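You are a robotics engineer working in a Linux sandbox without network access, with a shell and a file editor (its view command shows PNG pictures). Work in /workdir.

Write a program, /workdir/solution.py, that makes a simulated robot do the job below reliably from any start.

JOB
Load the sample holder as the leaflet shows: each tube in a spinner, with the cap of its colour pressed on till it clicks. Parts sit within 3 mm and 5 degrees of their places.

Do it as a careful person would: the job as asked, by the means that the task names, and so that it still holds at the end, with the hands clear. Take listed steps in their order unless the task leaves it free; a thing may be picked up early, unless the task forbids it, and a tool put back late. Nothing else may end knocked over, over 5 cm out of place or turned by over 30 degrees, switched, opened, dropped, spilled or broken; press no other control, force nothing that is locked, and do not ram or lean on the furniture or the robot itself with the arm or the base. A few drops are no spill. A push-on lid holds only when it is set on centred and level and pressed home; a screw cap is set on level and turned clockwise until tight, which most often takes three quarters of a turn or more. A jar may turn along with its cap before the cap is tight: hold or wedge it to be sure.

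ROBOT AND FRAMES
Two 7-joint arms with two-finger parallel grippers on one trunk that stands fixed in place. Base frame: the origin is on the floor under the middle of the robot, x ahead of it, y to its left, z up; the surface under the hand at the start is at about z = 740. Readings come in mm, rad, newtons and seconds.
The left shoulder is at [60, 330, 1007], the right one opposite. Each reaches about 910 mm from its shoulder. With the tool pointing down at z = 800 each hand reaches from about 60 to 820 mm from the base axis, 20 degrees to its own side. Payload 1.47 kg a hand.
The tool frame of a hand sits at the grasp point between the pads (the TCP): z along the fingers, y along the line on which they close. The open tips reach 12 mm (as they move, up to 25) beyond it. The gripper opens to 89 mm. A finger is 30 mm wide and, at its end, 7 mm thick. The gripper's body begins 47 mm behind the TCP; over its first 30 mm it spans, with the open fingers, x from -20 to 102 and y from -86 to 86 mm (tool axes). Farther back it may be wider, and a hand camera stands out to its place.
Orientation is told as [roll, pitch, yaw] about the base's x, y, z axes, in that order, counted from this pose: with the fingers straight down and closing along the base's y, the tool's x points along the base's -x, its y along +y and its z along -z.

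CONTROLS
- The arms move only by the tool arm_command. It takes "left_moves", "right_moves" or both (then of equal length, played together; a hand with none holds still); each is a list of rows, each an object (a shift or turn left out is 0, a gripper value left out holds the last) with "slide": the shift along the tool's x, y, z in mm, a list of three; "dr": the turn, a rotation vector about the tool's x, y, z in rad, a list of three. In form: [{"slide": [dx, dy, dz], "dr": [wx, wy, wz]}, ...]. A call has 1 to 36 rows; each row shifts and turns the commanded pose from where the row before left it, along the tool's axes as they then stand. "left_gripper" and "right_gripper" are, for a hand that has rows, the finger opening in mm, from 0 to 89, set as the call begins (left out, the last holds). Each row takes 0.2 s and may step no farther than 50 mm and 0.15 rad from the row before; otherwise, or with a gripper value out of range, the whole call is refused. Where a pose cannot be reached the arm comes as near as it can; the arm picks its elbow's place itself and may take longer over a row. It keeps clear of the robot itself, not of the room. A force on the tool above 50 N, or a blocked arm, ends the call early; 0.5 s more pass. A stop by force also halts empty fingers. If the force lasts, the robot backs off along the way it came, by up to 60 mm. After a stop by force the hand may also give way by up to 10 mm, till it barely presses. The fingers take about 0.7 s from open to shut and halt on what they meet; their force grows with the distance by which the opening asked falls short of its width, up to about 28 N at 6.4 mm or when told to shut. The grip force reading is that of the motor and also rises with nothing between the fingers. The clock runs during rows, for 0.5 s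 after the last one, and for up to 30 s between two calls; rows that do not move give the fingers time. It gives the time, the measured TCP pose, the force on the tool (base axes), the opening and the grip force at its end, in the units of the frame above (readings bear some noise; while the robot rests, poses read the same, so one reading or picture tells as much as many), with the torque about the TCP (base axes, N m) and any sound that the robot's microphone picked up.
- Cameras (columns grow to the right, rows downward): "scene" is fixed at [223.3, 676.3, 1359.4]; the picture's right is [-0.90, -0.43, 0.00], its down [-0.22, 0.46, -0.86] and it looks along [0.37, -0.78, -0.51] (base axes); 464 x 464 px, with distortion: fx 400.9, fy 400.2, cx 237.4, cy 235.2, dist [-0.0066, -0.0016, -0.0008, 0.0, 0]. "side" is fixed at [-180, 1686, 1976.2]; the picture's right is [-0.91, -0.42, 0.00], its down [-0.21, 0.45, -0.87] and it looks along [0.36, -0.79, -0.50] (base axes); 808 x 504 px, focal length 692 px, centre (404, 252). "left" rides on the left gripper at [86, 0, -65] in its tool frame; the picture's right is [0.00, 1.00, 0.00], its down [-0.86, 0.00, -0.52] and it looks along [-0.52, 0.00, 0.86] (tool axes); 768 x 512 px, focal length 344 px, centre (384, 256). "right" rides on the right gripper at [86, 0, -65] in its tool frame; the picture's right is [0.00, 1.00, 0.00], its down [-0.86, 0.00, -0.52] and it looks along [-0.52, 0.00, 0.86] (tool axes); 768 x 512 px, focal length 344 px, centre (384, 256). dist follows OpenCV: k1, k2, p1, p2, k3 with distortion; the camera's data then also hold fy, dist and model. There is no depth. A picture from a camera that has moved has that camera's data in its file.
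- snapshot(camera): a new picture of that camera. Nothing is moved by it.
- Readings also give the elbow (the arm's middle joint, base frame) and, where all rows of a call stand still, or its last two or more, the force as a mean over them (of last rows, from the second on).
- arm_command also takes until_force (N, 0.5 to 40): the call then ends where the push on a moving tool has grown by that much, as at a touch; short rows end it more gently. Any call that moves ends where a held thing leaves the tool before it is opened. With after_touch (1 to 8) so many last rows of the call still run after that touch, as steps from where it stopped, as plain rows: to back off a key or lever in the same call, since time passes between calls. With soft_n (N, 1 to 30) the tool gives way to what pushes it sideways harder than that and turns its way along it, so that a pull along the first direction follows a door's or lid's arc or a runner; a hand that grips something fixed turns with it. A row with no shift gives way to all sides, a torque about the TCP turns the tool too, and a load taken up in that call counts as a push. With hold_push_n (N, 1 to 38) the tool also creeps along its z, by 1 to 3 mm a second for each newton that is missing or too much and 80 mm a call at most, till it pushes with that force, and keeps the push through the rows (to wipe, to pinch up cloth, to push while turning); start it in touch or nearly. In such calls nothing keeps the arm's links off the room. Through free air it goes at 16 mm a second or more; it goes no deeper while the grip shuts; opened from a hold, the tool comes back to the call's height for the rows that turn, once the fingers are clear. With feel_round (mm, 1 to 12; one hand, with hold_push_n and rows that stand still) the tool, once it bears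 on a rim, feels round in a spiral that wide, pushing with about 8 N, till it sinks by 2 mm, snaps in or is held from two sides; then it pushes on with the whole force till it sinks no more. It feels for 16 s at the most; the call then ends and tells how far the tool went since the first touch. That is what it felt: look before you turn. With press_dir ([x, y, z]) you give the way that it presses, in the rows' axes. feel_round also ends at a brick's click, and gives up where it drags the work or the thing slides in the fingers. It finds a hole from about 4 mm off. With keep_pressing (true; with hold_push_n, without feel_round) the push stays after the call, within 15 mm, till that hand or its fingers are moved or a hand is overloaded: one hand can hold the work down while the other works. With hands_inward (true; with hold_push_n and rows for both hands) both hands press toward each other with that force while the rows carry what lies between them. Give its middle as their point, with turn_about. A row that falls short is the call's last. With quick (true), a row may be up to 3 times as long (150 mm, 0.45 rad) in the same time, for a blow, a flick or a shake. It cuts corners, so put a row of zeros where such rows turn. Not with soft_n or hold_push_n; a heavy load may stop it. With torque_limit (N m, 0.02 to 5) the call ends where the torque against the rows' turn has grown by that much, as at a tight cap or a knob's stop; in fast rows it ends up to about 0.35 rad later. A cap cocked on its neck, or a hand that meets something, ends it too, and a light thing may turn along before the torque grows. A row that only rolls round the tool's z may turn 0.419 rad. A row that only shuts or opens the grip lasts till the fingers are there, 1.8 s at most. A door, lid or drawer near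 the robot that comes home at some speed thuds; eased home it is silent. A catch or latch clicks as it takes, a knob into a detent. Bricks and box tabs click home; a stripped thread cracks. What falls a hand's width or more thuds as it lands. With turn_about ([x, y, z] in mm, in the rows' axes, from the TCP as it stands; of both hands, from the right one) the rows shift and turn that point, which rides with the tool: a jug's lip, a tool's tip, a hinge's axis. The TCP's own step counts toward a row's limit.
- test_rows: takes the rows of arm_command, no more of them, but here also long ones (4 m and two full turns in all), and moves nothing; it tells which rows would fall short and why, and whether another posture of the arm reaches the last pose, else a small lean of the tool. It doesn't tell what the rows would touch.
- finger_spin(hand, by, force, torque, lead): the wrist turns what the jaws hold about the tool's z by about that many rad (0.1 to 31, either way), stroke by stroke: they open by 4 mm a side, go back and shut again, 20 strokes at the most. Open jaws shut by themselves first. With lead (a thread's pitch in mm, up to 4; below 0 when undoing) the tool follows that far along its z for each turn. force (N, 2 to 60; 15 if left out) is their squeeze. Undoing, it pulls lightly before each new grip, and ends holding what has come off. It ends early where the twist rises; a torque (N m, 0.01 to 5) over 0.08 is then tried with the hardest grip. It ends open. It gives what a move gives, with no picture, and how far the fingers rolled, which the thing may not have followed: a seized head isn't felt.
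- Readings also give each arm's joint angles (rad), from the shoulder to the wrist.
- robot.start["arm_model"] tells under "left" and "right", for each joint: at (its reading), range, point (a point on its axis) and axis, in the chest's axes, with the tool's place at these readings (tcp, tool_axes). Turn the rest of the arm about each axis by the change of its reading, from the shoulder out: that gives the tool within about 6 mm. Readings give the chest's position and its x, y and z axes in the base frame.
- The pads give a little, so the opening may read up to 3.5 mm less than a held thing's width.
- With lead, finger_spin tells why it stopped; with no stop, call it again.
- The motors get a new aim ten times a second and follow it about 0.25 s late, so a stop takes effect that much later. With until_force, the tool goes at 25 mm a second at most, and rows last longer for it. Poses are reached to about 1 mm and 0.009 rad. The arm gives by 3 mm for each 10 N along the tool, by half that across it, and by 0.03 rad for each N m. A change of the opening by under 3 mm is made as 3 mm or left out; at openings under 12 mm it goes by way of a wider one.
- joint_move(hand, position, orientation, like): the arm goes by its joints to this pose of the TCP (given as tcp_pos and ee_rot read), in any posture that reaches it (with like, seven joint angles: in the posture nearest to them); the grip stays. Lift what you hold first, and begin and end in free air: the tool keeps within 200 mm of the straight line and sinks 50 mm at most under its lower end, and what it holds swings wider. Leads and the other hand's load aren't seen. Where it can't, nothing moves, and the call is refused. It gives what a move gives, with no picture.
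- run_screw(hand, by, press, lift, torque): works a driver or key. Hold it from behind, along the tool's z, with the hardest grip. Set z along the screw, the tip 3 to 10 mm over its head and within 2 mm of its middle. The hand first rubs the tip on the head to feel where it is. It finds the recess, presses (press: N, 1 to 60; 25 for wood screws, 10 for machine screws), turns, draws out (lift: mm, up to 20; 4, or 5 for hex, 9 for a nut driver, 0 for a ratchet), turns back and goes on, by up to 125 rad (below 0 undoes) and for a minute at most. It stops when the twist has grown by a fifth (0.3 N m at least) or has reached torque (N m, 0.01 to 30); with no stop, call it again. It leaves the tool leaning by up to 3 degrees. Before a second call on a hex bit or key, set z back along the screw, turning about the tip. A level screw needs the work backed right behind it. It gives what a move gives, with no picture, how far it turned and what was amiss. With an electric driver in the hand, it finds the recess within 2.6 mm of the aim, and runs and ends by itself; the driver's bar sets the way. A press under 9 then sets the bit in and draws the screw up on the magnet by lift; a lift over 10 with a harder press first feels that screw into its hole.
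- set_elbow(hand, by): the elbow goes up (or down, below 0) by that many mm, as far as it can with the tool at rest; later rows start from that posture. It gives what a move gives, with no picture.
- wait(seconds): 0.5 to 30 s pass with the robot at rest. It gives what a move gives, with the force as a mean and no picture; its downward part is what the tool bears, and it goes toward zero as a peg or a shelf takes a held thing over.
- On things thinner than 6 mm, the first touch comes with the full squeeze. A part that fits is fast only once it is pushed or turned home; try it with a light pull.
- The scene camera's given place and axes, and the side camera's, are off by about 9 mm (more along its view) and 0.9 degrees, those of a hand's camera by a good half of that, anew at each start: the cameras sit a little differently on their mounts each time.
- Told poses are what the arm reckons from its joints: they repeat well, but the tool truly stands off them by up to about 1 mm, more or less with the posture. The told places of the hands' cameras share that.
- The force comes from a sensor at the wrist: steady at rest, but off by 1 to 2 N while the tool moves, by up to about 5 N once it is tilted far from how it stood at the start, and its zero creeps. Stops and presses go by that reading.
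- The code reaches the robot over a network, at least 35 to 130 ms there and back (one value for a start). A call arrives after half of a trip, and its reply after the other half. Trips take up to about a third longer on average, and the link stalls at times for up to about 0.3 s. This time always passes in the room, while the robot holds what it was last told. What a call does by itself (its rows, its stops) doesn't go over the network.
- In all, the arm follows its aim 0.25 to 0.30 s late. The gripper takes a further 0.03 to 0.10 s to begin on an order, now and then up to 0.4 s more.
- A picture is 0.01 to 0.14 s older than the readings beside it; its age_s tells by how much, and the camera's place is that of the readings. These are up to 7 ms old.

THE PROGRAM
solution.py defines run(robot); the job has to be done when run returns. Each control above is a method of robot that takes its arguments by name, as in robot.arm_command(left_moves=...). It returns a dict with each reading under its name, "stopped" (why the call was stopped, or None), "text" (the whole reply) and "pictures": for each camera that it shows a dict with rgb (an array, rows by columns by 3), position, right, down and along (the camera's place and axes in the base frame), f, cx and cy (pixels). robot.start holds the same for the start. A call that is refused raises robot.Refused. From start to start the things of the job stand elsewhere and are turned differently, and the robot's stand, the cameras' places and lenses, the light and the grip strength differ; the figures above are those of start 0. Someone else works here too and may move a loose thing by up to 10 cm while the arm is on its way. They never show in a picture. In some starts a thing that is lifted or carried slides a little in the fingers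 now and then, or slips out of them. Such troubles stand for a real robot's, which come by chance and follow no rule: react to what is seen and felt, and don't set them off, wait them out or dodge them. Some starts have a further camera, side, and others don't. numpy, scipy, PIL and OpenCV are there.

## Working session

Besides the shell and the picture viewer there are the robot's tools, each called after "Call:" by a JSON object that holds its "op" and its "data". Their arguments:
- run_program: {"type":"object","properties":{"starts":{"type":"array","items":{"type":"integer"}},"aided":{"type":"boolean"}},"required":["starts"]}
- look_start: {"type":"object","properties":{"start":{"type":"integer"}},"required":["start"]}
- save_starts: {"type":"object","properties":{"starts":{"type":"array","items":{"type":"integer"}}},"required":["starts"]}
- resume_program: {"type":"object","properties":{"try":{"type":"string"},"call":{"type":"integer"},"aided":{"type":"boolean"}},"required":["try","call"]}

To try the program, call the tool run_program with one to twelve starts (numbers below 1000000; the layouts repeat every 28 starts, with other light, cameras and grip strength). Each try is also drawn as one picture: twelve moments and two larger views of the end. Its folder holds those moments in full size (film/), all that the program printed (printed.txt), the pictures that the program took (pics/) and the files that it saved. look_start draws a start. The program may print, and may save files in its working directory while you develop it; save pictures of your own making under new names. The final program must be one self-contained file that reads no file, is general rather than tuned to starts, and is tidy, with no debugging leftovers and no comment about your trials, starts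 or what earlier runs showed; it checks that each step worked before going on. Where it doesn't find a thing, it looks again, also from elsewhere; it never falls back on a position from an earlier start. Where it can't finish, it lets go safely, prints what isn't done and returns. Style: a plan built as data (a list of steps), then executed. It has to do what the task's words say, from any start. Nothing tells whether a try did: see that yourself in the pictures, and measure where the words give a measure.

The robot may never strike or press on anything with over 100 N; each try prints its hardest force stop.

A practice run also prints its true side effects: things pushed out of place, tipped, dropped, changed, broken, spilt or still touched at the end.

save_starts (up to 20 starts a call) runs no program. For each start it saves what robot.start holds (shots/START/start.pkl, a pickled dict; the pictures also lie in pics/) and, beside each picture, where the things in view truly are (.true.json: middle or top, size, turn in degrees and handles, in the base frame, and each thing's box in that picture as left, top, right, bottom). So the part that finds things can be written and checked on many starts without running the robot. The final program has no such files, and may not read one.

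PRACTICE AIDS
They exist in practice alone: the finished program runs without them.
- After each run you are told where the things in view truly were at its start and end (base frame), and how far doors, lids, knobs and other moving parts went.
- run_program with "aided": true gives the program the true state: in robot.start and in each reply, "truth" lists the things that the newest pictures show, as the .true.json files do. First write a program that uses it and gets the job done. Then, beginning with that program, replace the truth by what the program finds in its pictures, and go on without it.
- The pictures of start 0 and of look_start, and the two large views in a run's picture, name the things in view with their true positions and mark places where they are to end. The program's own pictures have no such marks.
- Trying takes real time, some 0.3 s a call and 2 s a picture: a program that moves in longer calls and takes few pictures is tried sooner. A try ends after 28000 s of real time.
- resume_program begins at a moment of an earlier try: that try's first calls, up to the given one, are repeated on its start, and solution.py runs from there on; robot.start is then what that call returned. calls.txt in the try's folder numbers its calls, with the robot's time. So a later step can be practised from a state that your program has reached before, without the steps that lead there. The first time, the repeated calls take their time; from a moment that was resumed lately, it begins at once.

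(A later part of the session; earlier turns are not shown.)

Call:
{"op": "run_program", "data": {"starts": [112,115,121,122,126,133,137,139]}}

```text
start 112: the program ran to its end; ended at 710 s after 448 calls; force stops 0; side effects: none; picture: runs/022_start112/film.png
truly, at the start (base frame, mm): spinner middle [741.0, -19.0, 767.0], turned -36.0 degrees; spinner middle [579.0, 125.0, 767.0], turned 139.0 degrees; spinner middle [512.0, -102.0, 767.0], turned 97.0 degrees; spinner middle [576.0, -90.0, 767.0], turned -39.0 degrees; red sample tube middle [734.0, 240.0, 841.0], turned -102.0 degrees; yellow sample tube middle [632.0, 261.0, 841.0], turned -102.0 degrees; blue sample tube middle [784.0, 229.0, 841.0], turned -102.0 degrees; green sample tube middle [683.0, 250.0, 841.0], turned -102.0 degrees; red cap middle [607.0, -288.0, 747.0], turned 38.0 degrees; yellow cap middle [457.0, -243.0, 747.0], turned 101.0 degrees; blue cap middle [740.0, -121.0, 747.0], turned -135.0 degrees; green cap middle [740.0, -175.0, 747.0], turned -164.0 degrees; thumb nut middle [540.0, 570.0, 767.0], turned -90.0 degrees; thumb nut middle [540.0, 510.0, 767.0], turned -90.0 degrees; thumb nut middle [605.0, 570.0, 767.0], turned -90.0 degrees; thumb nut middle [605.0, 510.0, 767.0], turned -90.0 degrees
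truly, at the end (base frame, mm): spinner middle [645.0, -38.0, 816.0], turned -15.0 degrees; spinner middle [644.0, 14.0, 816.0], turned 120.0 degrees; spinner middle [645.0, 118.0, 816.0], turned 122.0 degrees; spinner middle [645.0, 66.0, 816.0], turned -31.0 degrees; red sample tube middle [644.0, 117.0, 841.0], turned -116.0 degrees; yellow sample tube middle [645.0, 66.0, 841.0], turned -41.0 degrees; blue sample tube middle [645.0, 14.0, 841.0], turned -106.0 degrees; green sample tube middle [645.0, -39.0, 841.0], turned -134.0 degrees; red cap middle [644.0, 117.0, 926.0], turned -134.0 degrees; yellow cap middle [645.0, 65.0, 927.0], turned 153.0 degrees; blue cap middle [645.0, 14.0, 927.0], turned -120.0 degrees; green cap middle [645.0, -38.0, 927.0], turned -151.0 degrees; thumb nut middle [540.0, 510.0, 767.0], turned -90.0 degrees; thumb nut middle [540.0, 570.0, 767.0], turned -90.0 degrees
448 done: the holder is loaded
calls 448 cpu 72

start 115: the program ran to its end; ended at 766 s after 496 calls; force stops 0; side effects: none; picture: runs/022_start115/film.png
truly, at the start (base frame, mm): spinner middle [730.0, 19.0, 767.0], turned -149.0 degrees; spinner middle [722.0, -94.0, 767.0], turned 157.0 degrees; spinner middle [563.0, 40.0, 767.0], turned -38.0 degrees; spinner middle [738.0, -149.0, 767.0], turned 52.0 degrees; red sample tube middle [672.0, 263.0, 841.0], turned -89.0 degrees; yellow sample tube middle [568.0, 261.0, 841.0], turned -89.0 degrees; blue sample tube middle [724.0, 264.0, 841.0], turned -89.0 degrees; green sample tube middle [620.0, 262.0, 841.0], turned -89.0 degrees; red cap middle [585.0, -87.0, 747.0], turned 17.0 degrees; yellow cap middle [487.0, -255.0, 747.0], turned -60.0 degrees; blue cap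 middle [657.0, -107.0, 747.0], turned 78.0 degrees; green cap middle [764.0, -232.0, 747.0], turned -67.0 degrees; thumb nut middle [540.0, 570.0, 767.0], turned -90.0 degrees; thumb nut middle [540.0, 510.0, 767.0], turned -90.0 degrees; thumb nut middle [605.0, 570.0, 767.0], turned -90.0 degrees; thumb nut middle [605.0, 510.0, 767.0], turned -90.0 degrees
truly, at the end (base frame, mm): spinner middle [645.0, 14.0, 816.0], turned -150.0 degrees; spinner middle [645.0, 67.0, 816.0], turned -180.0 degrees; spinner middle [645.0, 119.0, 816.0], turned 0.0 degrees; spinner middle [645.0, -38.0, 816.0], turned 59.0 degrees; red sample tube middle [645.0, 119.0, 841.0], turned -107.0 degrees; yellow sample tube middle [645.0, 67.0, 841.0], turned 0.0 degrees; blue sample tube middle [644.0, 14.0, 841.0], turned -104.0 degrees; green sample tube middle [645.0, -38.0, 841.0], turned -44.0 degrees; red cap middle [645.0, 119.0, 926.0], turned 32.0 degrees; yellow cap middle [645.0, 67.0, 927.0], turned -14.0 degrees; blue cap middle [644.0, 14.0, 926.0], turned 64.0 degrees; green cap middle [645.0, -38.0, 926.0], turned 119.0 degrees; thumb nut middle [540.0, 510.0, 767.0], turned -90.0 degrees; thumb nut middle [540.0, 570.0, 767.0], turned -90.0 degrees
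496 done: the holder is loaded
calls 496 cpu 66

start 121: the program ran to its end; ended at 663 s after 425 calls; force stops 0; side effects: none; picture: runs/022_start121/film.png
truly, at the start (base frame, mm): spinner middle [505.0, 20.0, 767.0], turned -94.0 degrees; spinner middle [749.0, -387.0, 767.0], turned 50.0 degrees; spinner middle [477.0, -370.0, 767.0], turned -126.0 degrees; spinner middle [495.0, -26.0, 767.0], turned -117.0 degrees; red sample tube middle [705.0, 158.0, 841.0], turned -87.0 degrees; yellow sample tube middle [601.0, 153.0, 841.0], turned -87.0 degrees; blue sample tube middle [757.0, 160.0, 841.0], turned -87.0 degrees; green sample tube middle [653.0, 156.0, 841.0], turned -87.0 degrees; red cap middle [547.0, -65.0, 747.0], turned -107.0 degrees; yellow cap middle [592.0, -145.0, 747.0], turned -156.0 degrees; blue cap middle [720.0, -64.0, 747.0], turned -14.0 degrees; green cap middle [545.0, -382.0, 747.0], turned 153.0 degrees; spinner board middle [532.0, -229.0, 757.0], turned -115.0 degrees; thumb nut middle [540.0, 410.0, 767.0], turned -90.0 degrees; thumb nut middle [605.0, 410.0, 767.0], turned -90.0 degrees; tube holder middle [679.0, 157.0, 766.0], turned -87.0 degrees
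truly, at the end (base frame, mm): spinner middle [645.0, -86.0, 816.0], turned -51.0 degrees; spinner middle [645.0, -138.0, 816.0], turned 78.0 degrees; spinner middle [646.0, 18.0, 816.0], turned -180.0 degrees; spinner middle [645.0, -33.0, 816.0], turned -60.0 degrees; red sample tube middle [646.0, 18.0, 841.0], turned -103.0 degrees; yellow sample tube middle [645.0, -33.0, 841.0], turned -102.0 degrees; blue sample tube middle [645.0, -86.0, 841.0], turned -118.0 degrees; green sample tube middle [645.0, -137.0, 841.0], turned -133.0 degrees; red cap middle [646.0, 18.0, 926.0], turned -137.0 degrees; yellow cap middle [645.0, -33.0, 926.0], turned -55.0 degrees; blue cap middle [645.0, -86.0, 927.0], turned -14.0 degrees; green cap middle [645.0, -138.0, 927.0], turned -177.0 degrees; thumb nut middle [540.0, 410.0, 767.0], turned -90.0 degrees; thumb nut middle [540.0, 470.0, 767.0], turned -90.0 degrees; spinner board middle [532.0, -229.0, 757.0], turned -115.0 degrees; thumb nut middle [605.0, 410.0, 767.0], turned -90.0 degrees
425 done: the holder is loaded
calls 425 cpu 56

start 122: the program ran to its end; ended at 880 s after 526 calls; force stops 0; side effects: none; picture: runs/022_start122/film.png
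truly, at the start (base frame, mm): spinner middle [517.0, 130.0, 767.0], turned 142.0 degrees; spinner middle [743.0, -251.0, 767.0], turned -130.0 degrees; spinner middle [565.0, -297.0, 767.0], turned 161.0 degrees; spinner middle [725.0, 63.0, 753.0], turned -95.0 degrees; red sample tube middle [678.0, 237.0, 841.0], turned -115.0 degrees; yellow sample tube middle [583.0, 281.0, 841.0], turned -115.0 degrees; blue sample tube middle [725.0, 215.0, 841.0], turned -115.0 degrees; green sample tube middle [631.0, 259.0, 841.0], turned -115.0 degrees; red cap middle [490.0, 63.0, 747.0], turned -93.0 degrees; yellow cap middle [520.0, 33.0, 747.0], turned -109.0 degrees; blue cap middle [740.0, 32.0, 747.0], turned 178.0 degrees; green cap middle [571.0, 73.0, 747.0], turned 73.0 degrees; thumb nut middle [540.0, 510.0, 767.0], turned -90.0 degrees; thumb nut middle [605.0, 510.0, 767.0], turned -90.0 degrees; pressure gauge middle [685.0, 510.0, 790.0], turned -90.0 degrees; tube holder middle [654.0, 248.0, 766.0], turned -115.0 degrees
truly, at the end (base frame, mm): spinner middle [645.0, 66.0, 816.0], turned 124.0 degrees; spinner middle [644.0, -38.0, 816.0], turned -118.0 degrees; spinner middle [645.0, 14.0, 816.0], turned -82.0 degrees; spinner middle [645.0, 118.0, 816.0], turned -52.0 degrees; red sample tube middle [645.0, 118.0, 841.0], turned -129.0 degrees; yellow sample tube middle [645.0, 67.0, 841.0], turned -25.0 degrees; blue sample tube middle [645.0, 14.0, 841.0], turned -130.0 degrees; green sample tube middle [644.0, -38.0, 841.0], turned 155.0 degrees; red cap middle [644.0, 118.0, 927.0], turned -77.0 degrees; yellow cap middle [645.0, 67.0, 926.0], turned -96.0 degrees; blue cap middle [645.0, 14.0, 927.0], turned 154.0 degrees; green cap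 middle [645.0, -38.0, 927.0], turned 73.0 degrees; thumb nut middle [540.0, 510.0, 767.0], turned -90.0 degrees; thumb nut middle [540.0, 570.0, 767.0], turned -90.0 degrees
62 bring out what the spinners would hem in: the spinner is no longer where it was
119 bring out what the spinners would hem in: the spinner is not seen as it was set down
526 done: the holder is loaded
calls 526 cpu 116

start 126: the program ran to its end; ended at 957 s after 565 calls; force stops 0; side effects: none; picture: runs/022_start126/film.png
truly, at the start (base frame, mm): spinner middle [724.0, -169.0, 767.0], turned -25.0 degrees; spinner middle [549.0, -50.0, 752.0], turned 88.0 degrees; spinner middle [454.0, -173.0, 753.0], turned -77.0 degrees; spinner middle [558.0, -152.0, 752.0], turned 98.0 degrees; red sample tube middle [647.0, 138.0, 841.0], turned -78.0 degrees; yellow sample tube middle [545.0, 116.0, 841.0], turned -78.0 degrees; blue sample tube middle [697.0, 148.0, 841.0], turned -78.0 degrees; green sample tube middle [596.0, 126.0, 841.0], turned -78.0 degrees; red cap middle [457.0, -131.0, 747.0], turned 32.0 degrees; yellow cap middle [534.0, -93.0, 747.0], turned 172.0 degrees; blue cap middle [460.0, -285.0, 747.0], turned 131.0 degrees; green cap middle [588.0, -208.0, 747.0], turned 12.0 degrees; thumb nut middle [540.0, 470.0, 767.0], turned -90.0 degrees; thumb nut middle [540.0, 410.0, 767.0], turned -90.0 degrees; spinner board middle [615.0, -280.0, 757.0], turned -90.0 degrees; thumb nut middle [605.0, 470.0, 767.0], turned -90.0 degrees
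truly, at the end (base frame, mm): spinner middle [645.0, -137.0, 816.0], turned -30.0 degrees; spinner middle [645.0, 19.0, 816.0], turned 58.0 degrees; spinner middle [645.0, -34.0, 816.0], turned -32.0 degrees; spinner middle [644.0, -86.0, 816.0], turned 0.0 degrees; red sample tube middle [644.0, 19.0, 841.0], turned -93.0 degrees; yellow sample tube middle [645.0, -34.0, 841.0], turned -93.0 degrees; blue sample tube middle [644.0, -86.0, 841.0], turned -93.0 degrees; green sample tube middle [645.0, -137.0, 841.0], turned -108.0 degrees; red cap middle [645.0, 18.0, 927.0], turned 107.0 degrees; yellow cap middle [645.0, -34.0, 926.0], turned -83.0 degrees; blue cap middle [645.0, -85.0, 927.0], turned 56.0 degrees; green cap middle [645.0, -137.0, 926.0], turned 27.0 degrees; thumb nut middle [540.0, 410.0, 767.0], turned -90.0 degrees; thumb nut middle [540.0, 470.0, 767.0], turned -90.0 degrees; thumb nut middle [605.0, 410.0, 767.0], turned -90.0 degrees; thumb nut middle [605.0, 470.0, 767.0], turned -90.0 degrees
100 bring out what the spinners would hem in: the fingers shut to 0 mm, not on the spinner
565 done: the holder is loaded
calls 565 cpu 130

start 133: the program ran to its end; ended at 723 s after 444 calls; force stops 0; side effects: none; picture: runs/022_start133/film.png
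truly, at the start (base frame, mm): spinner middle [533.0, -107.0, 767.0], turned 52.0 degrees; spinner middle [562.0, 0.0, 767.0], turned -94.0 degrees; spinner middle [445.0, -365.0, 767.0], turned -58.0 degrees; spinner middle [538.0, -180.0, 767.0], turned 83.0 degrees; red sample tube middle [617.0, 140.0, 841.0], turned -76.0 degrees; yellow sample tube middle [516.0, 115.0, 841.0], turned -76.0 degrees; blue sample tube middle [668.0, 152.0, 841.0], turned -76.0 degrees; green sample tube middle [567.0, 127.0, 841.0], turned -76.0 degrees; red cap middle [622.0, -216.0, 747.0], turned 29.0 degrees; yellow cap middle [695.0, -136.0, 747.0], turned 155.0 degrees; blue cap middle [717.0, -406.0, 747.0], turned -156.0 degrees; green cap middle [500.0, -185.0, 747.0], turned 147.0 degrees; spinner board middle [567.0, -292.0, 757.0], turned -90.0 degrees; tube holder middle [592.0, 133.0, 766.0], turned -76.0 degrees
truly, at the end (base frame, mm): spinner middle [646.0, -34.0, 816.0], turned 60.0 degrees; spinner middle [645.0, -138.0, 816.0], turned -106.0 degrees; spinner middle [645.0, 18.0, 816.0], turned -120.0 degrees; spinner middle [645.0, -86.0, 816.0], turned 103.0 degrees; red sample tube middle [644.0, 18.0, 841.0], turned -90.0 degrees; yellow sample tube middle [646.0, -34.0, 841.0], turned -92.0 degrees; blue sample tube middle [645.0, -86.0, 841.0], turned -106.0 degrees; green sample tube middle [645.0, -138.0, 841.0], turned -106.0 degrees; red cap middle [644.0, 18.0, 926.0], turned -107.0 degrees; yellow cap middle [645.0, -34.0, 927.0], turned -101.0 degrees; blue cap middle [645.0, -86.0, 926.0], turned -121.0 degrees; green cap middle [645.0, -138.0, 927.0], turned 147.0 degrees; thumb nut middle [540.0, 410.0, 767.0], turned -90.0 degrees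; thumb nut middle [540.0, 470.0, 767.0], turned -90.0 degrees; spinner board middle [567.0, -292.0, 757.0], turned -90.0 degrees; thumb nut middle [605.0, 410.0, 767.0], turned -90.0 degrees
444 done: the holder is loaded
calls 444 cpu 76

start 137: the program ran to its end; ended at 796 s after 483 calls; force stops 0; side effects: none; picture: runs/022_start137/film.png
truly, at the start (base frame, mm): spinner middle [425.0, -210.0, 767.0], turned -22.0 degrees; spinner middle [483.0, 8.0, 767.0], turned 48.0 degrees; spinner middle [671.0, -302.0, 767.0], turned -19.0 degrees; spinner middle [531.0, -245.0, 767.0], turned -27.0 degrees; red sample tube middle [726.0, 291.0, 841.0], turned -59.0 degrees; yellow sample tube middle [637.0, 237.0, 841.0], turned -59.0 degrees; blue sample tube middle [771.0, 317.0, 841.0], turned -59.0 degrees; green sample tube middle [681.0, 264.0, 841.0], turned -59.0 degrees; red cap middle [662.0, -240.0, 747.0], turned -94.0 degrees; yellow cap middle [719.0, -86.0, 747.0], turned 149.0 degrees; blue cap middle [745.0, 9.0, 747.0], turned 69.0 degrees; green cap middle [525.0, -162.0, 759.0], turned 160.0 degrees; thumb nut middle [540.0, 570.0, 767.0], turned -90.0 degrees; thumb nut middle [540.0, 510.0, 767.0], turned -90.0 degrees; thumb nut middle [605.0, 570.0, 767.0], turned -90.0 degrees; spinner board middle [551.0, -172.0, 757.0], turned -95.0 degrees
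truly, at the end (base frame, mm): spinner middle [645.0, 66.0, 816.0], turned 30.0 degrees; spinner middle [645.0, 14.0, 816.0], turned 143.0 degrees; spinner middle [645.0, 118.0, 816.0], turned 43.0 degrees; spinner middle [645.0, -38.0, 816.0], turned -89.0 degrees; red sample tube middle [645.0, 119.0, 841.0], turned -74.0 degrees; yellow sample tube middle [645.0, 66.0, 841.0], turned -75.0 degrees; blue sample tube middle [644.0, 14.0, 841.0], turned -89.0 degrees; green sample tube middle [644.0, -38.0, 841.0], turned -88.0 degrees; red cap middle [644.0, 120.0, 927.0], turned -123.0 degrees; yellow cap middle [645.0, 66.0, 927.0], turned 120.0 degrees; blue cap middle [645.0, 14.0, 927.0], turned 85.0 degrees; green cap middle [645.0, -38.0, 927.0], turned -169.0 degrees; thumb nut middle [540.0, 510.0, 767.0], turned -90.0 degrees; spinner board middle [551.0, -172.0, 757.0], turned -95.0 degrees; thumb nut middle [540.0, 570.0, 767.0], turned -90.0 degrees
297 load cap 1 of 4: the fingers shut to 0 mm, not on the red cap
483 done: the holder is loaded
calls 483 cpu 85

start 139: the program ran to its end; ended at 794 s after 478 calls; force stops 0; side effects: none; picture: runs/022_start139/film.png
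truly, at the start (base frame, mm): spinner middle [713.0, -20.0, 767.0], turned 132.0 degrees; spinner middle [746.0, -94.0, 753.0], turned 153.0 degrees; spinner middle [606.0, 69.0, 779.0], turned 135.0 degrees; spinner middle [726.0, 100.0, 767.0], turned -128.0 degrees; red sample tube middle [694.0, 268.0, 841.0], turned -83.0 degrees; yellow sample tube middle [591.0, 254.0, 841.0], turned -83.0 degrees; blue sample tube middle [746.0, 274.0, 841.0], turned -83.0 degrees; green sample tube middle [643.0, 261.0, 841.0], turned -83.0 degrees; yellow cap middle [641.0, -288.0, 747.0], turned 33.0 degrees; blue cap middle [557.0, -271.0, 747.0], turned -15.0 degrees; green cap middle [582.0, -91.0, 747.0], turned -114.0 degrees; spinner board middle [622.0, -179.0, 757.0], turned -90.0 degrees; thumb nut middle [540.0, 570.0, 767.0], turned -90.0 degrees; thumb nut middle [540.0, 510.0, 767.0], turned -90.0 degrees; thumb nut middle [605.0, 570.0, 767.0], turned -90.0 degrees; thumb nut middle [605.0, 510.0, 767.0], turned -90.0 degrees
truly, at the end (base frame, mm): spinner middle [645.0, 66.0, 816.0], turned -89.0 degrees; spinner middle [645.0, 118.0, 816.0], turned -145.0 degrees; spinner middle [645.0, 14.0, 816.0], turned 124.0 degrees; spinner middle [644.0, -38.0, 816.0], turned -150.0 degrees; red sample tube middle [646.0, 118.0, 841.0], turned -98.0 degrees; yellow sample tube middle [645.0, 66.0, 841.0], turned 7.0 degrees; blue sample tube middle [644.0, 14.0, 841.0], turned -111.0 degrees; green sample tube middle [645.0, -38.0, 841.0], turned -112.0 degrees; red cap middle [645.0, 118.0, 927.0], turned 113.0 degrees; yellow cap middle [646.0, 67.0, 927.0], turned -85.0 degrees; blue cap middle [644.0, 14.0, 926.0], turned 109.0 degrees; green cap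 middle [645.0, -38.0, 926.0], turned -158.0 degrees; thumb nut middle [540.0, 510.0, 767.0], turned -90.0 degrees; thumb nut middle [540.0, 570.0, 767.0], turned -90.0 degrees
478 done: the holder is loaded
calls 478 cpu 86
```

```bash
cd /workdir && ls && cat build.sh && python3 dev/odd.py runs/022_* 2>&1 | tail -80
```

```text
build.sh
dev
pics
runs
shots
solution.py
src
start0
tmp
#!/bin/bash
# ./build.sh -> solution.py with dev logging; ./build.sh final -> clean
cd /workdir; cat src/*.py > tmp/sol.py
if [ "$1" = final ]; then cp tmp/sol.py solution.py; else cat tmp/sol.py dev/log.py > solution.py; fi
cat tmp/sol.py dev/log.py > tmp/soldev.py; python3 -c "import ast;ast.parse(open('solution.py').read())"
if [ "$1" = drop ]; then cat dev/drop.py >> solution.py; fi
022_start112 37 stage; green cap: 55 settle [-2.96 -7.43 0.01] m0.87; 55 stage; green cap: 72 settle [-4.72 1.7 0.02] m0.98; blue cap: 377 held [-0.03 0.07 0.07] dt0.0 t0.5 m0.34; 382 blue cap rim; 385 blue cap rim; 388 blue cap rim; 394 blue cap rim
022_start115 37 stage; 37 green cap cost 9.5; 44 green cap touch; 56 stage; green cap: 67 grip [-0.87 3.7 0.08] t89.7 m0.53; green cap: 75 settle [-0.27 4.84 0.01] m0.98; spinner: 124 seated [0.25 0.48 2.53] t0.5; 145 S1.2; blue tube: 268 held [-0.77 0.09 -3.56] dt0.9 t1.0 m0.79; green cap: 294 grip [-0.19 -0.11 0.02] t0.0 m0.43; 363 red cap rim; 366 red cap rim; 372 red cap rim; 378 red cap rim; 384 red cap rim; 389 red cap rim; 392 red cap rim; 398 red cap rim; 401 red cap rim; 407 red cap rim; 442 blue cap rim; blue cap: 456 seated [-0.72 0.31 2.51] t0.1
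022_start121 130 stage; 130 yellow cap cost 15.1; 150 stage; yellow cap: 167 settle [4.5 1.84 0.01] m0.96; green tube: 208 held [ 0.26 -1.05 -2.5 ] dt0.4 t0.1 m0.83
022_start122 37 stage; blue cap: 48 grip [ 0.59 0.07 -0. ] t0.0 m0.00; 57 stage; 57 spinner cost 7.5; spinner: 62 settle [ 0.69 0.27 -0. ] m0.09; 62 PRINT bring out what the spinners would hem in: the spinner is no longer where it was; 101 stage; 101 spinner cost 10.6; spinner: 119 settle [16.92 4.2 -0. ] m0.14; 119 PRINT bring out what the spinners would hem in: the spinner is not seen as it was set down; 159 stage; blue tube: 369 held [-0.46 -0.32 -2.17] dt0.5 t1.0 m0.88
022_start126 37 stage; 57 stage; 57 spinner cost 6.7; 74 stage; 91 stage; 91 spinner cost 6.8; 100 PRINT bring out what the spinners would hem in: the fingers shut to 0 mm, not on the spinner; 141 stage; 157 stage; green cap: 166 grip [0.14 0.01 0. ] t0.0 m0.00; 173 stage; 173 spinner cost 7.1; 192 stage; blue tube: 399 held [-0.59 0.51 -2.12] dt0.5 t0.6 m0.87; blue cap: 508 held [0.07 0.4 1.23] dt0.1 t0.1 m0.67; 513 blue cap rim
022_start133 37 stage; 56 stage; 56 red cap cost 5.8; red cap: 76 settle [-5.63 6.38 0. ] m0.99; 76 stage; red cap: 97 settle [ 1.95 2.99 -0.01] m0.94; blue tube: 287 held [-0.9 0.49 -1.58] dt0.1 t0.3 m0.90
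022_start137 37 stage; 53 stage; 53 red cap cost 8.1; 70 stage; red cap: 90 settle [-2.91 -3.64 0.02] m0.95; 156 S0.3; 297 PRINT load cap 1 of 4: the fingers shut to 0 mm, not on the red cap
022_start139 37 stage; blue cap: 56 settle [-1.07 2.75 0.02] m0.96; 56 stage; 74 stage; 93 stage; 93 spinner cost 7.4; spinner: 114 settle [7.76 1.72 0.14] m0.93; 114 stage; spinner: 195 held [-0.03 -0.12 -0.09] dt0.0 t0.5 m0.28; 200 S0.6; blue tube: 316 held [-0.54 0.17 -1.36] dt0.3 t0.3 m0.89; green cap: 393 grip [0.23 0.28 0.03] t0.0 m0.25
```

```bash
cd /workdir && wc -l src/*.py && cat src/00_head.py src/1*.py
```

```text
   59 src/00_head.py
  195 src/10_things.py
  167 src/20_picture.py
   99 src/22_calib.py
  201 src/24_find.py
   62 src/26_scene.py
   82 src/28_watch.py
   81 src/30_kin.py
  363 src/40_plan.py
  127 src/50_arms.py
  383 src/60_job.py
 1819 total
"""Load the NMR sample holder as its leaflet shows: spinners first, then tubes, then caps.

Lengths are in mm and in the base frame unless a name or a comment says otherwise.
"""
import heapq
import itertools
from collections import Counter
from collections.abc import Callable
from dataclasses import dataclass, field, replace
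from functools import partial

import cv2
import numpy as np
from scipy.ndimage import gaussian_filter1d, map_coordinates
from scipy.spatial.transform import Rotation

HANDS = ("left", "right")
KINDS = ("spinner", "tube", "cap")      # in the order in which they are loaded
SLOTS = range(4)
COLOURS = ("red", "yellow", "green", "blue")
UP = np.array([0.0, 0.0, 1.0])
TABLE_HEIGHT = 740.0        # as told; the holder's rings give the measured height
NEXT_STATION = 400.0        # the y beyond which the table belongs to another job
TOOL_DOWN = np.diag([-1.0, 1.0, -1.0])


class Setback(Exception):
    """A step did not work out; the message says what was seen or felt."""


class Refusal(Setback):
    """The robot would not make a move, and nothing has moved."""


def unit(v):
    v = np.asarray(v, float)
    return v / np.maximum(np.linalg.norm(v, axis=-1, keepdims=True), 1e-9)


def turn(rotvec):
    return Rotation.from_rotvec(rotvec).as_matrix()


def turn_between(start, end):
    """Rotation vector, in base axes, that takes the orientation start to end."""
    return Rotation.from_matrix(end @ np.swapaxes(start, -1, -2)).as_rotvec()


def tool_axes(yaw, pitch):
    """Tool orientation with level jaws (degrees); a negative pitch swings the camera under the hand."""
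    yaw, pitch = np.broadcast_arrays(yaw, pitch)
    angles = np.stack([np.zeros(yaw.shape), pitch, yaw], -1)
    return Rotation.from_euler("xyz", angles, degrees=True).as_matrix() @ TOOL_DOWN


def pitch_of(rot):
    return np.degrees(np.arctan2(rot[..., 2, 0], -rot[..., 2, 2]))


# The things, and the shape of the hand

def frame_along(axis):
    """Right-handed axes whose z is the given direction."""
    x = unit(np.cross([0.0, 1.0, 0.0] if abs(axis[1]) < 0.9 else UP, axis))
    return np.column_stack([x, np.cross(axis, x), axis])


def level_frame(yaw):
    return turn(yaw * UP)


@dataclass
class Solid:
    """A box, or a cylinder about its own z."""

    centre: np.ndarray
    axes: np.ndarray
    half: np.ndarray
    cylinder: bool = False

    def distance(self, points):
        """Signed distance of the points from the surface."""
        local = np.abs((points - self.centre) @ self.axes)
        if self.cylinder:
            excess = np.stack([np.hypot(local[..., 0], local[..., 1]), local[..., 2]], -1) - self.half[1:]
        else:
            excess = local - self.half
        return np.linalg.norm(np.maximum(excess, 0), axis=-1) + np.minimum(excess.max(-1), 0)

    def entry(self, eye, points):
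        """Where the ray from the eye to each point enters, as a share of the way; inf for a miss."""
        start, way = (eye - self.centre) @ self.axes, (points - eye) @ self.axes + 1e-9
        bounds = np.stack([(-self.half - start) / way, (self.half - start) / way])
        near, far = bounds.min(0).max(-1), bounds.max(0).min(-1)
        if self.cylinder:
            length = (way[..., :2] ** 2).sum(-1)
            middle = -(way[..., :2] @ start[:2]) / length
            spread = middle ** 2 - (start[:2] @ start[:2] - self.half[0] ** 2) / length
            root = np.sqrt(np.maximum(spread, 0))
            near, far = np.maximum(near, middle - root), np.minimum(far, middle + root)
        return np.where((near < far) & (near > 0), near, np.inf)


@dataclass
class Fixture:
    """Something that stands level on the table: the holder, a plate or the leaflet."""

    origin: np.ndarray
    axes: np.ndarray

    def at(self, local):
        return self.origin + np.asarray(local, float) @ self.axes.T

    def box(self, low, high):
        low, high = np.array(low, float), np.array(high, float)
        return Solid(self.at((low + high) / 2), self.axes, (high - low) / 2)

    def post(self, x, y, radius, height):
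        return Solid(self.at([x, y, height / 2]), self.axes, np.array([radius, radius, height / 2]), True)


ROW = np.array([78.0, 26.0, -26.0, -78.0])      # slots 1 to 4, and the sockets of both plates
PLATE_HEIGHT = 12.0
RING_RADIUS, RING_HEIGHT = 14.0, 74.0
BOARD_HALF, RACK_HALF = (60.0, 105.0), (40.0, 105.0)
SOCKET_OFFSET, SOCKET_DEPTH = 30.0, 40.0        # on the board, and in the rack
LEAFLET_WIDTH, LEAFLET_LENGTH, LEAFLET_LEAN = 420.0, 328.0, np.radians(36)

# Sections along each part's axis: radius, from, to, and whether it has the part's colour.
SECTIONS = {
    "spinner": ((8.4, 2.2, 26, True), (12.6, 26, 44.4, True), (12.6, 44.4, 50, False), (12.5, 50, 54.5, True)),
    "tube": ((3.5, 2, 85, True), (5.1, 118.4, 118.5, False), (5.1, 118.5, 151.8, True), (5.1, 151.8, 151.9, False)),
    "cap": ((7.45, 0.5, 14.6, True),),
}
BODIES = {"spinner": ((8.5, 0, 25), (12.5, 25, 55)), "tube": ((5.0, 0, 178),), "cap": ((7.5, 0, 15),)}
MARK_HEIGHT = {"spinner": 35.0, "tube": 135.0, "cap": 7.5}     # the middle of its boldest colour
# Height of each part's foot over the table: home in the holder, and just above what takes it.
HOME_HEIGHT = {"spinner": 49.0, "tube": 12.0, "cap": 178.5}
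MOUTH_HEIGHT = {"spinner": 74.0, "tube": 104.0, "cap": 190.0}
LOOK_HEIGHT = 25.0          # over the mouth, where the held part waits while the camera looks


@dataclass(eq=False)
class Part:
    """A spinner, tube or cap; its axis runs from the foot to the end that belongs on top."""

    kind: str
    colour: str
    foot: np.ndarray
    axis: np.ndarray

    def __str__(self):
        return "spinner" if self.kind == "spinner" else f"{self.colour} {self.kind}"

    @property
    def length(self):
        return BODIES[self.kind][-1][2]

    @property
    def radius(self):
        return BODIES[self.kind][-1][0]

    @property
    def middle(self):
        return self.at(self.length / 2)

    @property
    def tilt(self):
        return np.degrees(np.arccos(np.clip(self.axis[2], -1, 1)))

    def at(self, height):
        return self.foot + np.multiply.outer(height, self.axis)

    def moved(self, shift, rot=np.eye(3), pivot=np.zeros(3)):
        return replace(self, foot=pivot + rot @ (self.foot - pivot) + shift, axis=rot @ self.axis)

    def flipped(self):
        return replace(self, foot=self.at(self.length), axis=-self.axis)

    def at_rest(self, floor):
        """The part once it has tipped onto the nearer of its end and its side."""
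        standing = abs(self.axis[2]) > 0.7
        axis = unit(self.axis * ([0, 0, 1] if standing else [1, 1, 0]))
        middle = np.append(self.middle[:2], floor + (self.length / 2 if standing else self.radius))
        return replace(self, foot=middle - self.length / 2 * axis, axis=axis)

    def solids(self, sections=None):
        axes = frame_along(self.axis)
        return [Solid(self.at((low + high) / 2), axes, np.array([radius, radius, (high - low) / 2]), True)
                for radius, low, high, *_ in sections or BODIES[self.kind]]

    def shows_colour(self, eye, points):
        """Whether the ray to each point first meets a coloured section."""
        sections = SECTIONS[self.kind]
        entries = np.array([solid.entry(eye, points) for solid in self.solids(sections)])
        return np.isfinite(entries.min(0)) & np.array([s[3] for s in sections])[entries.argmin(0)]

    def outline(self, eye):
        """Points on the border of the part's colour as seen from the eye, with outward normals."""
        axes = frame_along(self.axis)
        x, y, _ = (eye - self.foot) @ axes
        points, tangents = [], []
        for radius, low, high, coloured in SECTIONS[self.kind]:
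            if not coloured:
                continue
            angles = np.linspace(0, 2 * np.pi, int(3 * radius), endpoint=False)
            spokes = np.column_stack([np.cos(angles), np.sin(angles), 0 * angles]) @ axes.T
            for height in (low, high):
                points.append(self.at(height) + radius * spokes)
                tangents.append(np.cross(self.axis, spokes))
            heights = np.linspace(low + 1.5, high - 1.5, int(min(12, (high - low) / 2)))
            swing = np.arccos(min(1, radius / max(np.hypot(x, y), 1e-6)))
            for angle in np.arctan2(y, x) + np.array([-swing, swing]):
                points.append(self.at(heights) + radius * axes @ [np.cos(angle), np.sin(angle), 0])
                tangents.append(np.tile(self.axis, (len(heights), 1)))
        points = np.vstack(points)
        normals = unit(np.cross(np.vstack(tangents), points - eye))
        ahead, behind = self.shows_colour(eye, points + np.multiply.outer([0.3, -0.3], normals))
        normals[ahead] *= -1
        return points[ahead != behind], normals[ahead != behind]

    def core(self):
        """Points well inside the coloured sections."""
        axes = frame_along(self.axis)
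        spokes = np.array([[0, 0, 0], [1, 0, 0], [0, 1, 0], [-1, 0, 0], [0, -1, 0]]) @ axes.T
        return np.vstack([(self.at(np.linspace(low + 3, high - 3, 4))[:, None] + 0.6 * radius * spokes).reshape(-1, 3)
                          for radius, low, high, coloured in SECTIONS[self.kind] if coloured and high - low > 6])


def finger_tip(gap):
    """How far the finger tips reach beyond the TCP at this opening."""
    return 12 + np.sqrt(55 ** 2 - (35.47 - (88.8 - gap) / 2) ** 2) - 42.04


def finger_spheres(gap):
    """Rows x, y, z, radius in the tool frame that fill both fingers and their links."""
    tip, half = finger_tip(gap), gap / 2
    rows = [(x, half + 3.5, tip - back, 3.5) for x in np.linspace(-11.5, 11.5, 5) for back in np.arange(3.5, 40, 6)]
    rows += [(x, half + 10.5, tip - back, 3.5) for x in (-5.5, 0, 5.5) for back in np.arange(11.5, 40, 6)]
    joint = np.array([0, half + 8, tip - 46, 11])
    knuckle = np.array([0, 50 + 0.32 * gap, tip - 64 - 0.12 * gap, 11])
    for start, end in ((joint, knuckle), (knuckle, [0, 38, -90, 13]), (joint, [0, 13, -62, 15])):
        rows += list(np.linspace(start, end, 5))
    rows = np.array(rows)
    return np.vstack([rows, rows * [1, -1, 1, 1]])


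PALM_SPHERES = np.array(
    [(x, y, z, 21) for z, xs in ((-66, (-2, 14)), (-90, (-8, 15)), (-115, (-14, 17)), (-140, (-18, 18)))
     for x in xs for y in (-33, -11, 11, 33)]
    + [(0, 0, -165, 43), (0, 0, -195, 46), (-42, 0, -94, 21), (-42, 0, -106, 21)]
    + [(96, 0, -80, 22), (76, 0, -94, 11), (62, 0, -103, 11), (48, 0, -112, 11)], float)
```

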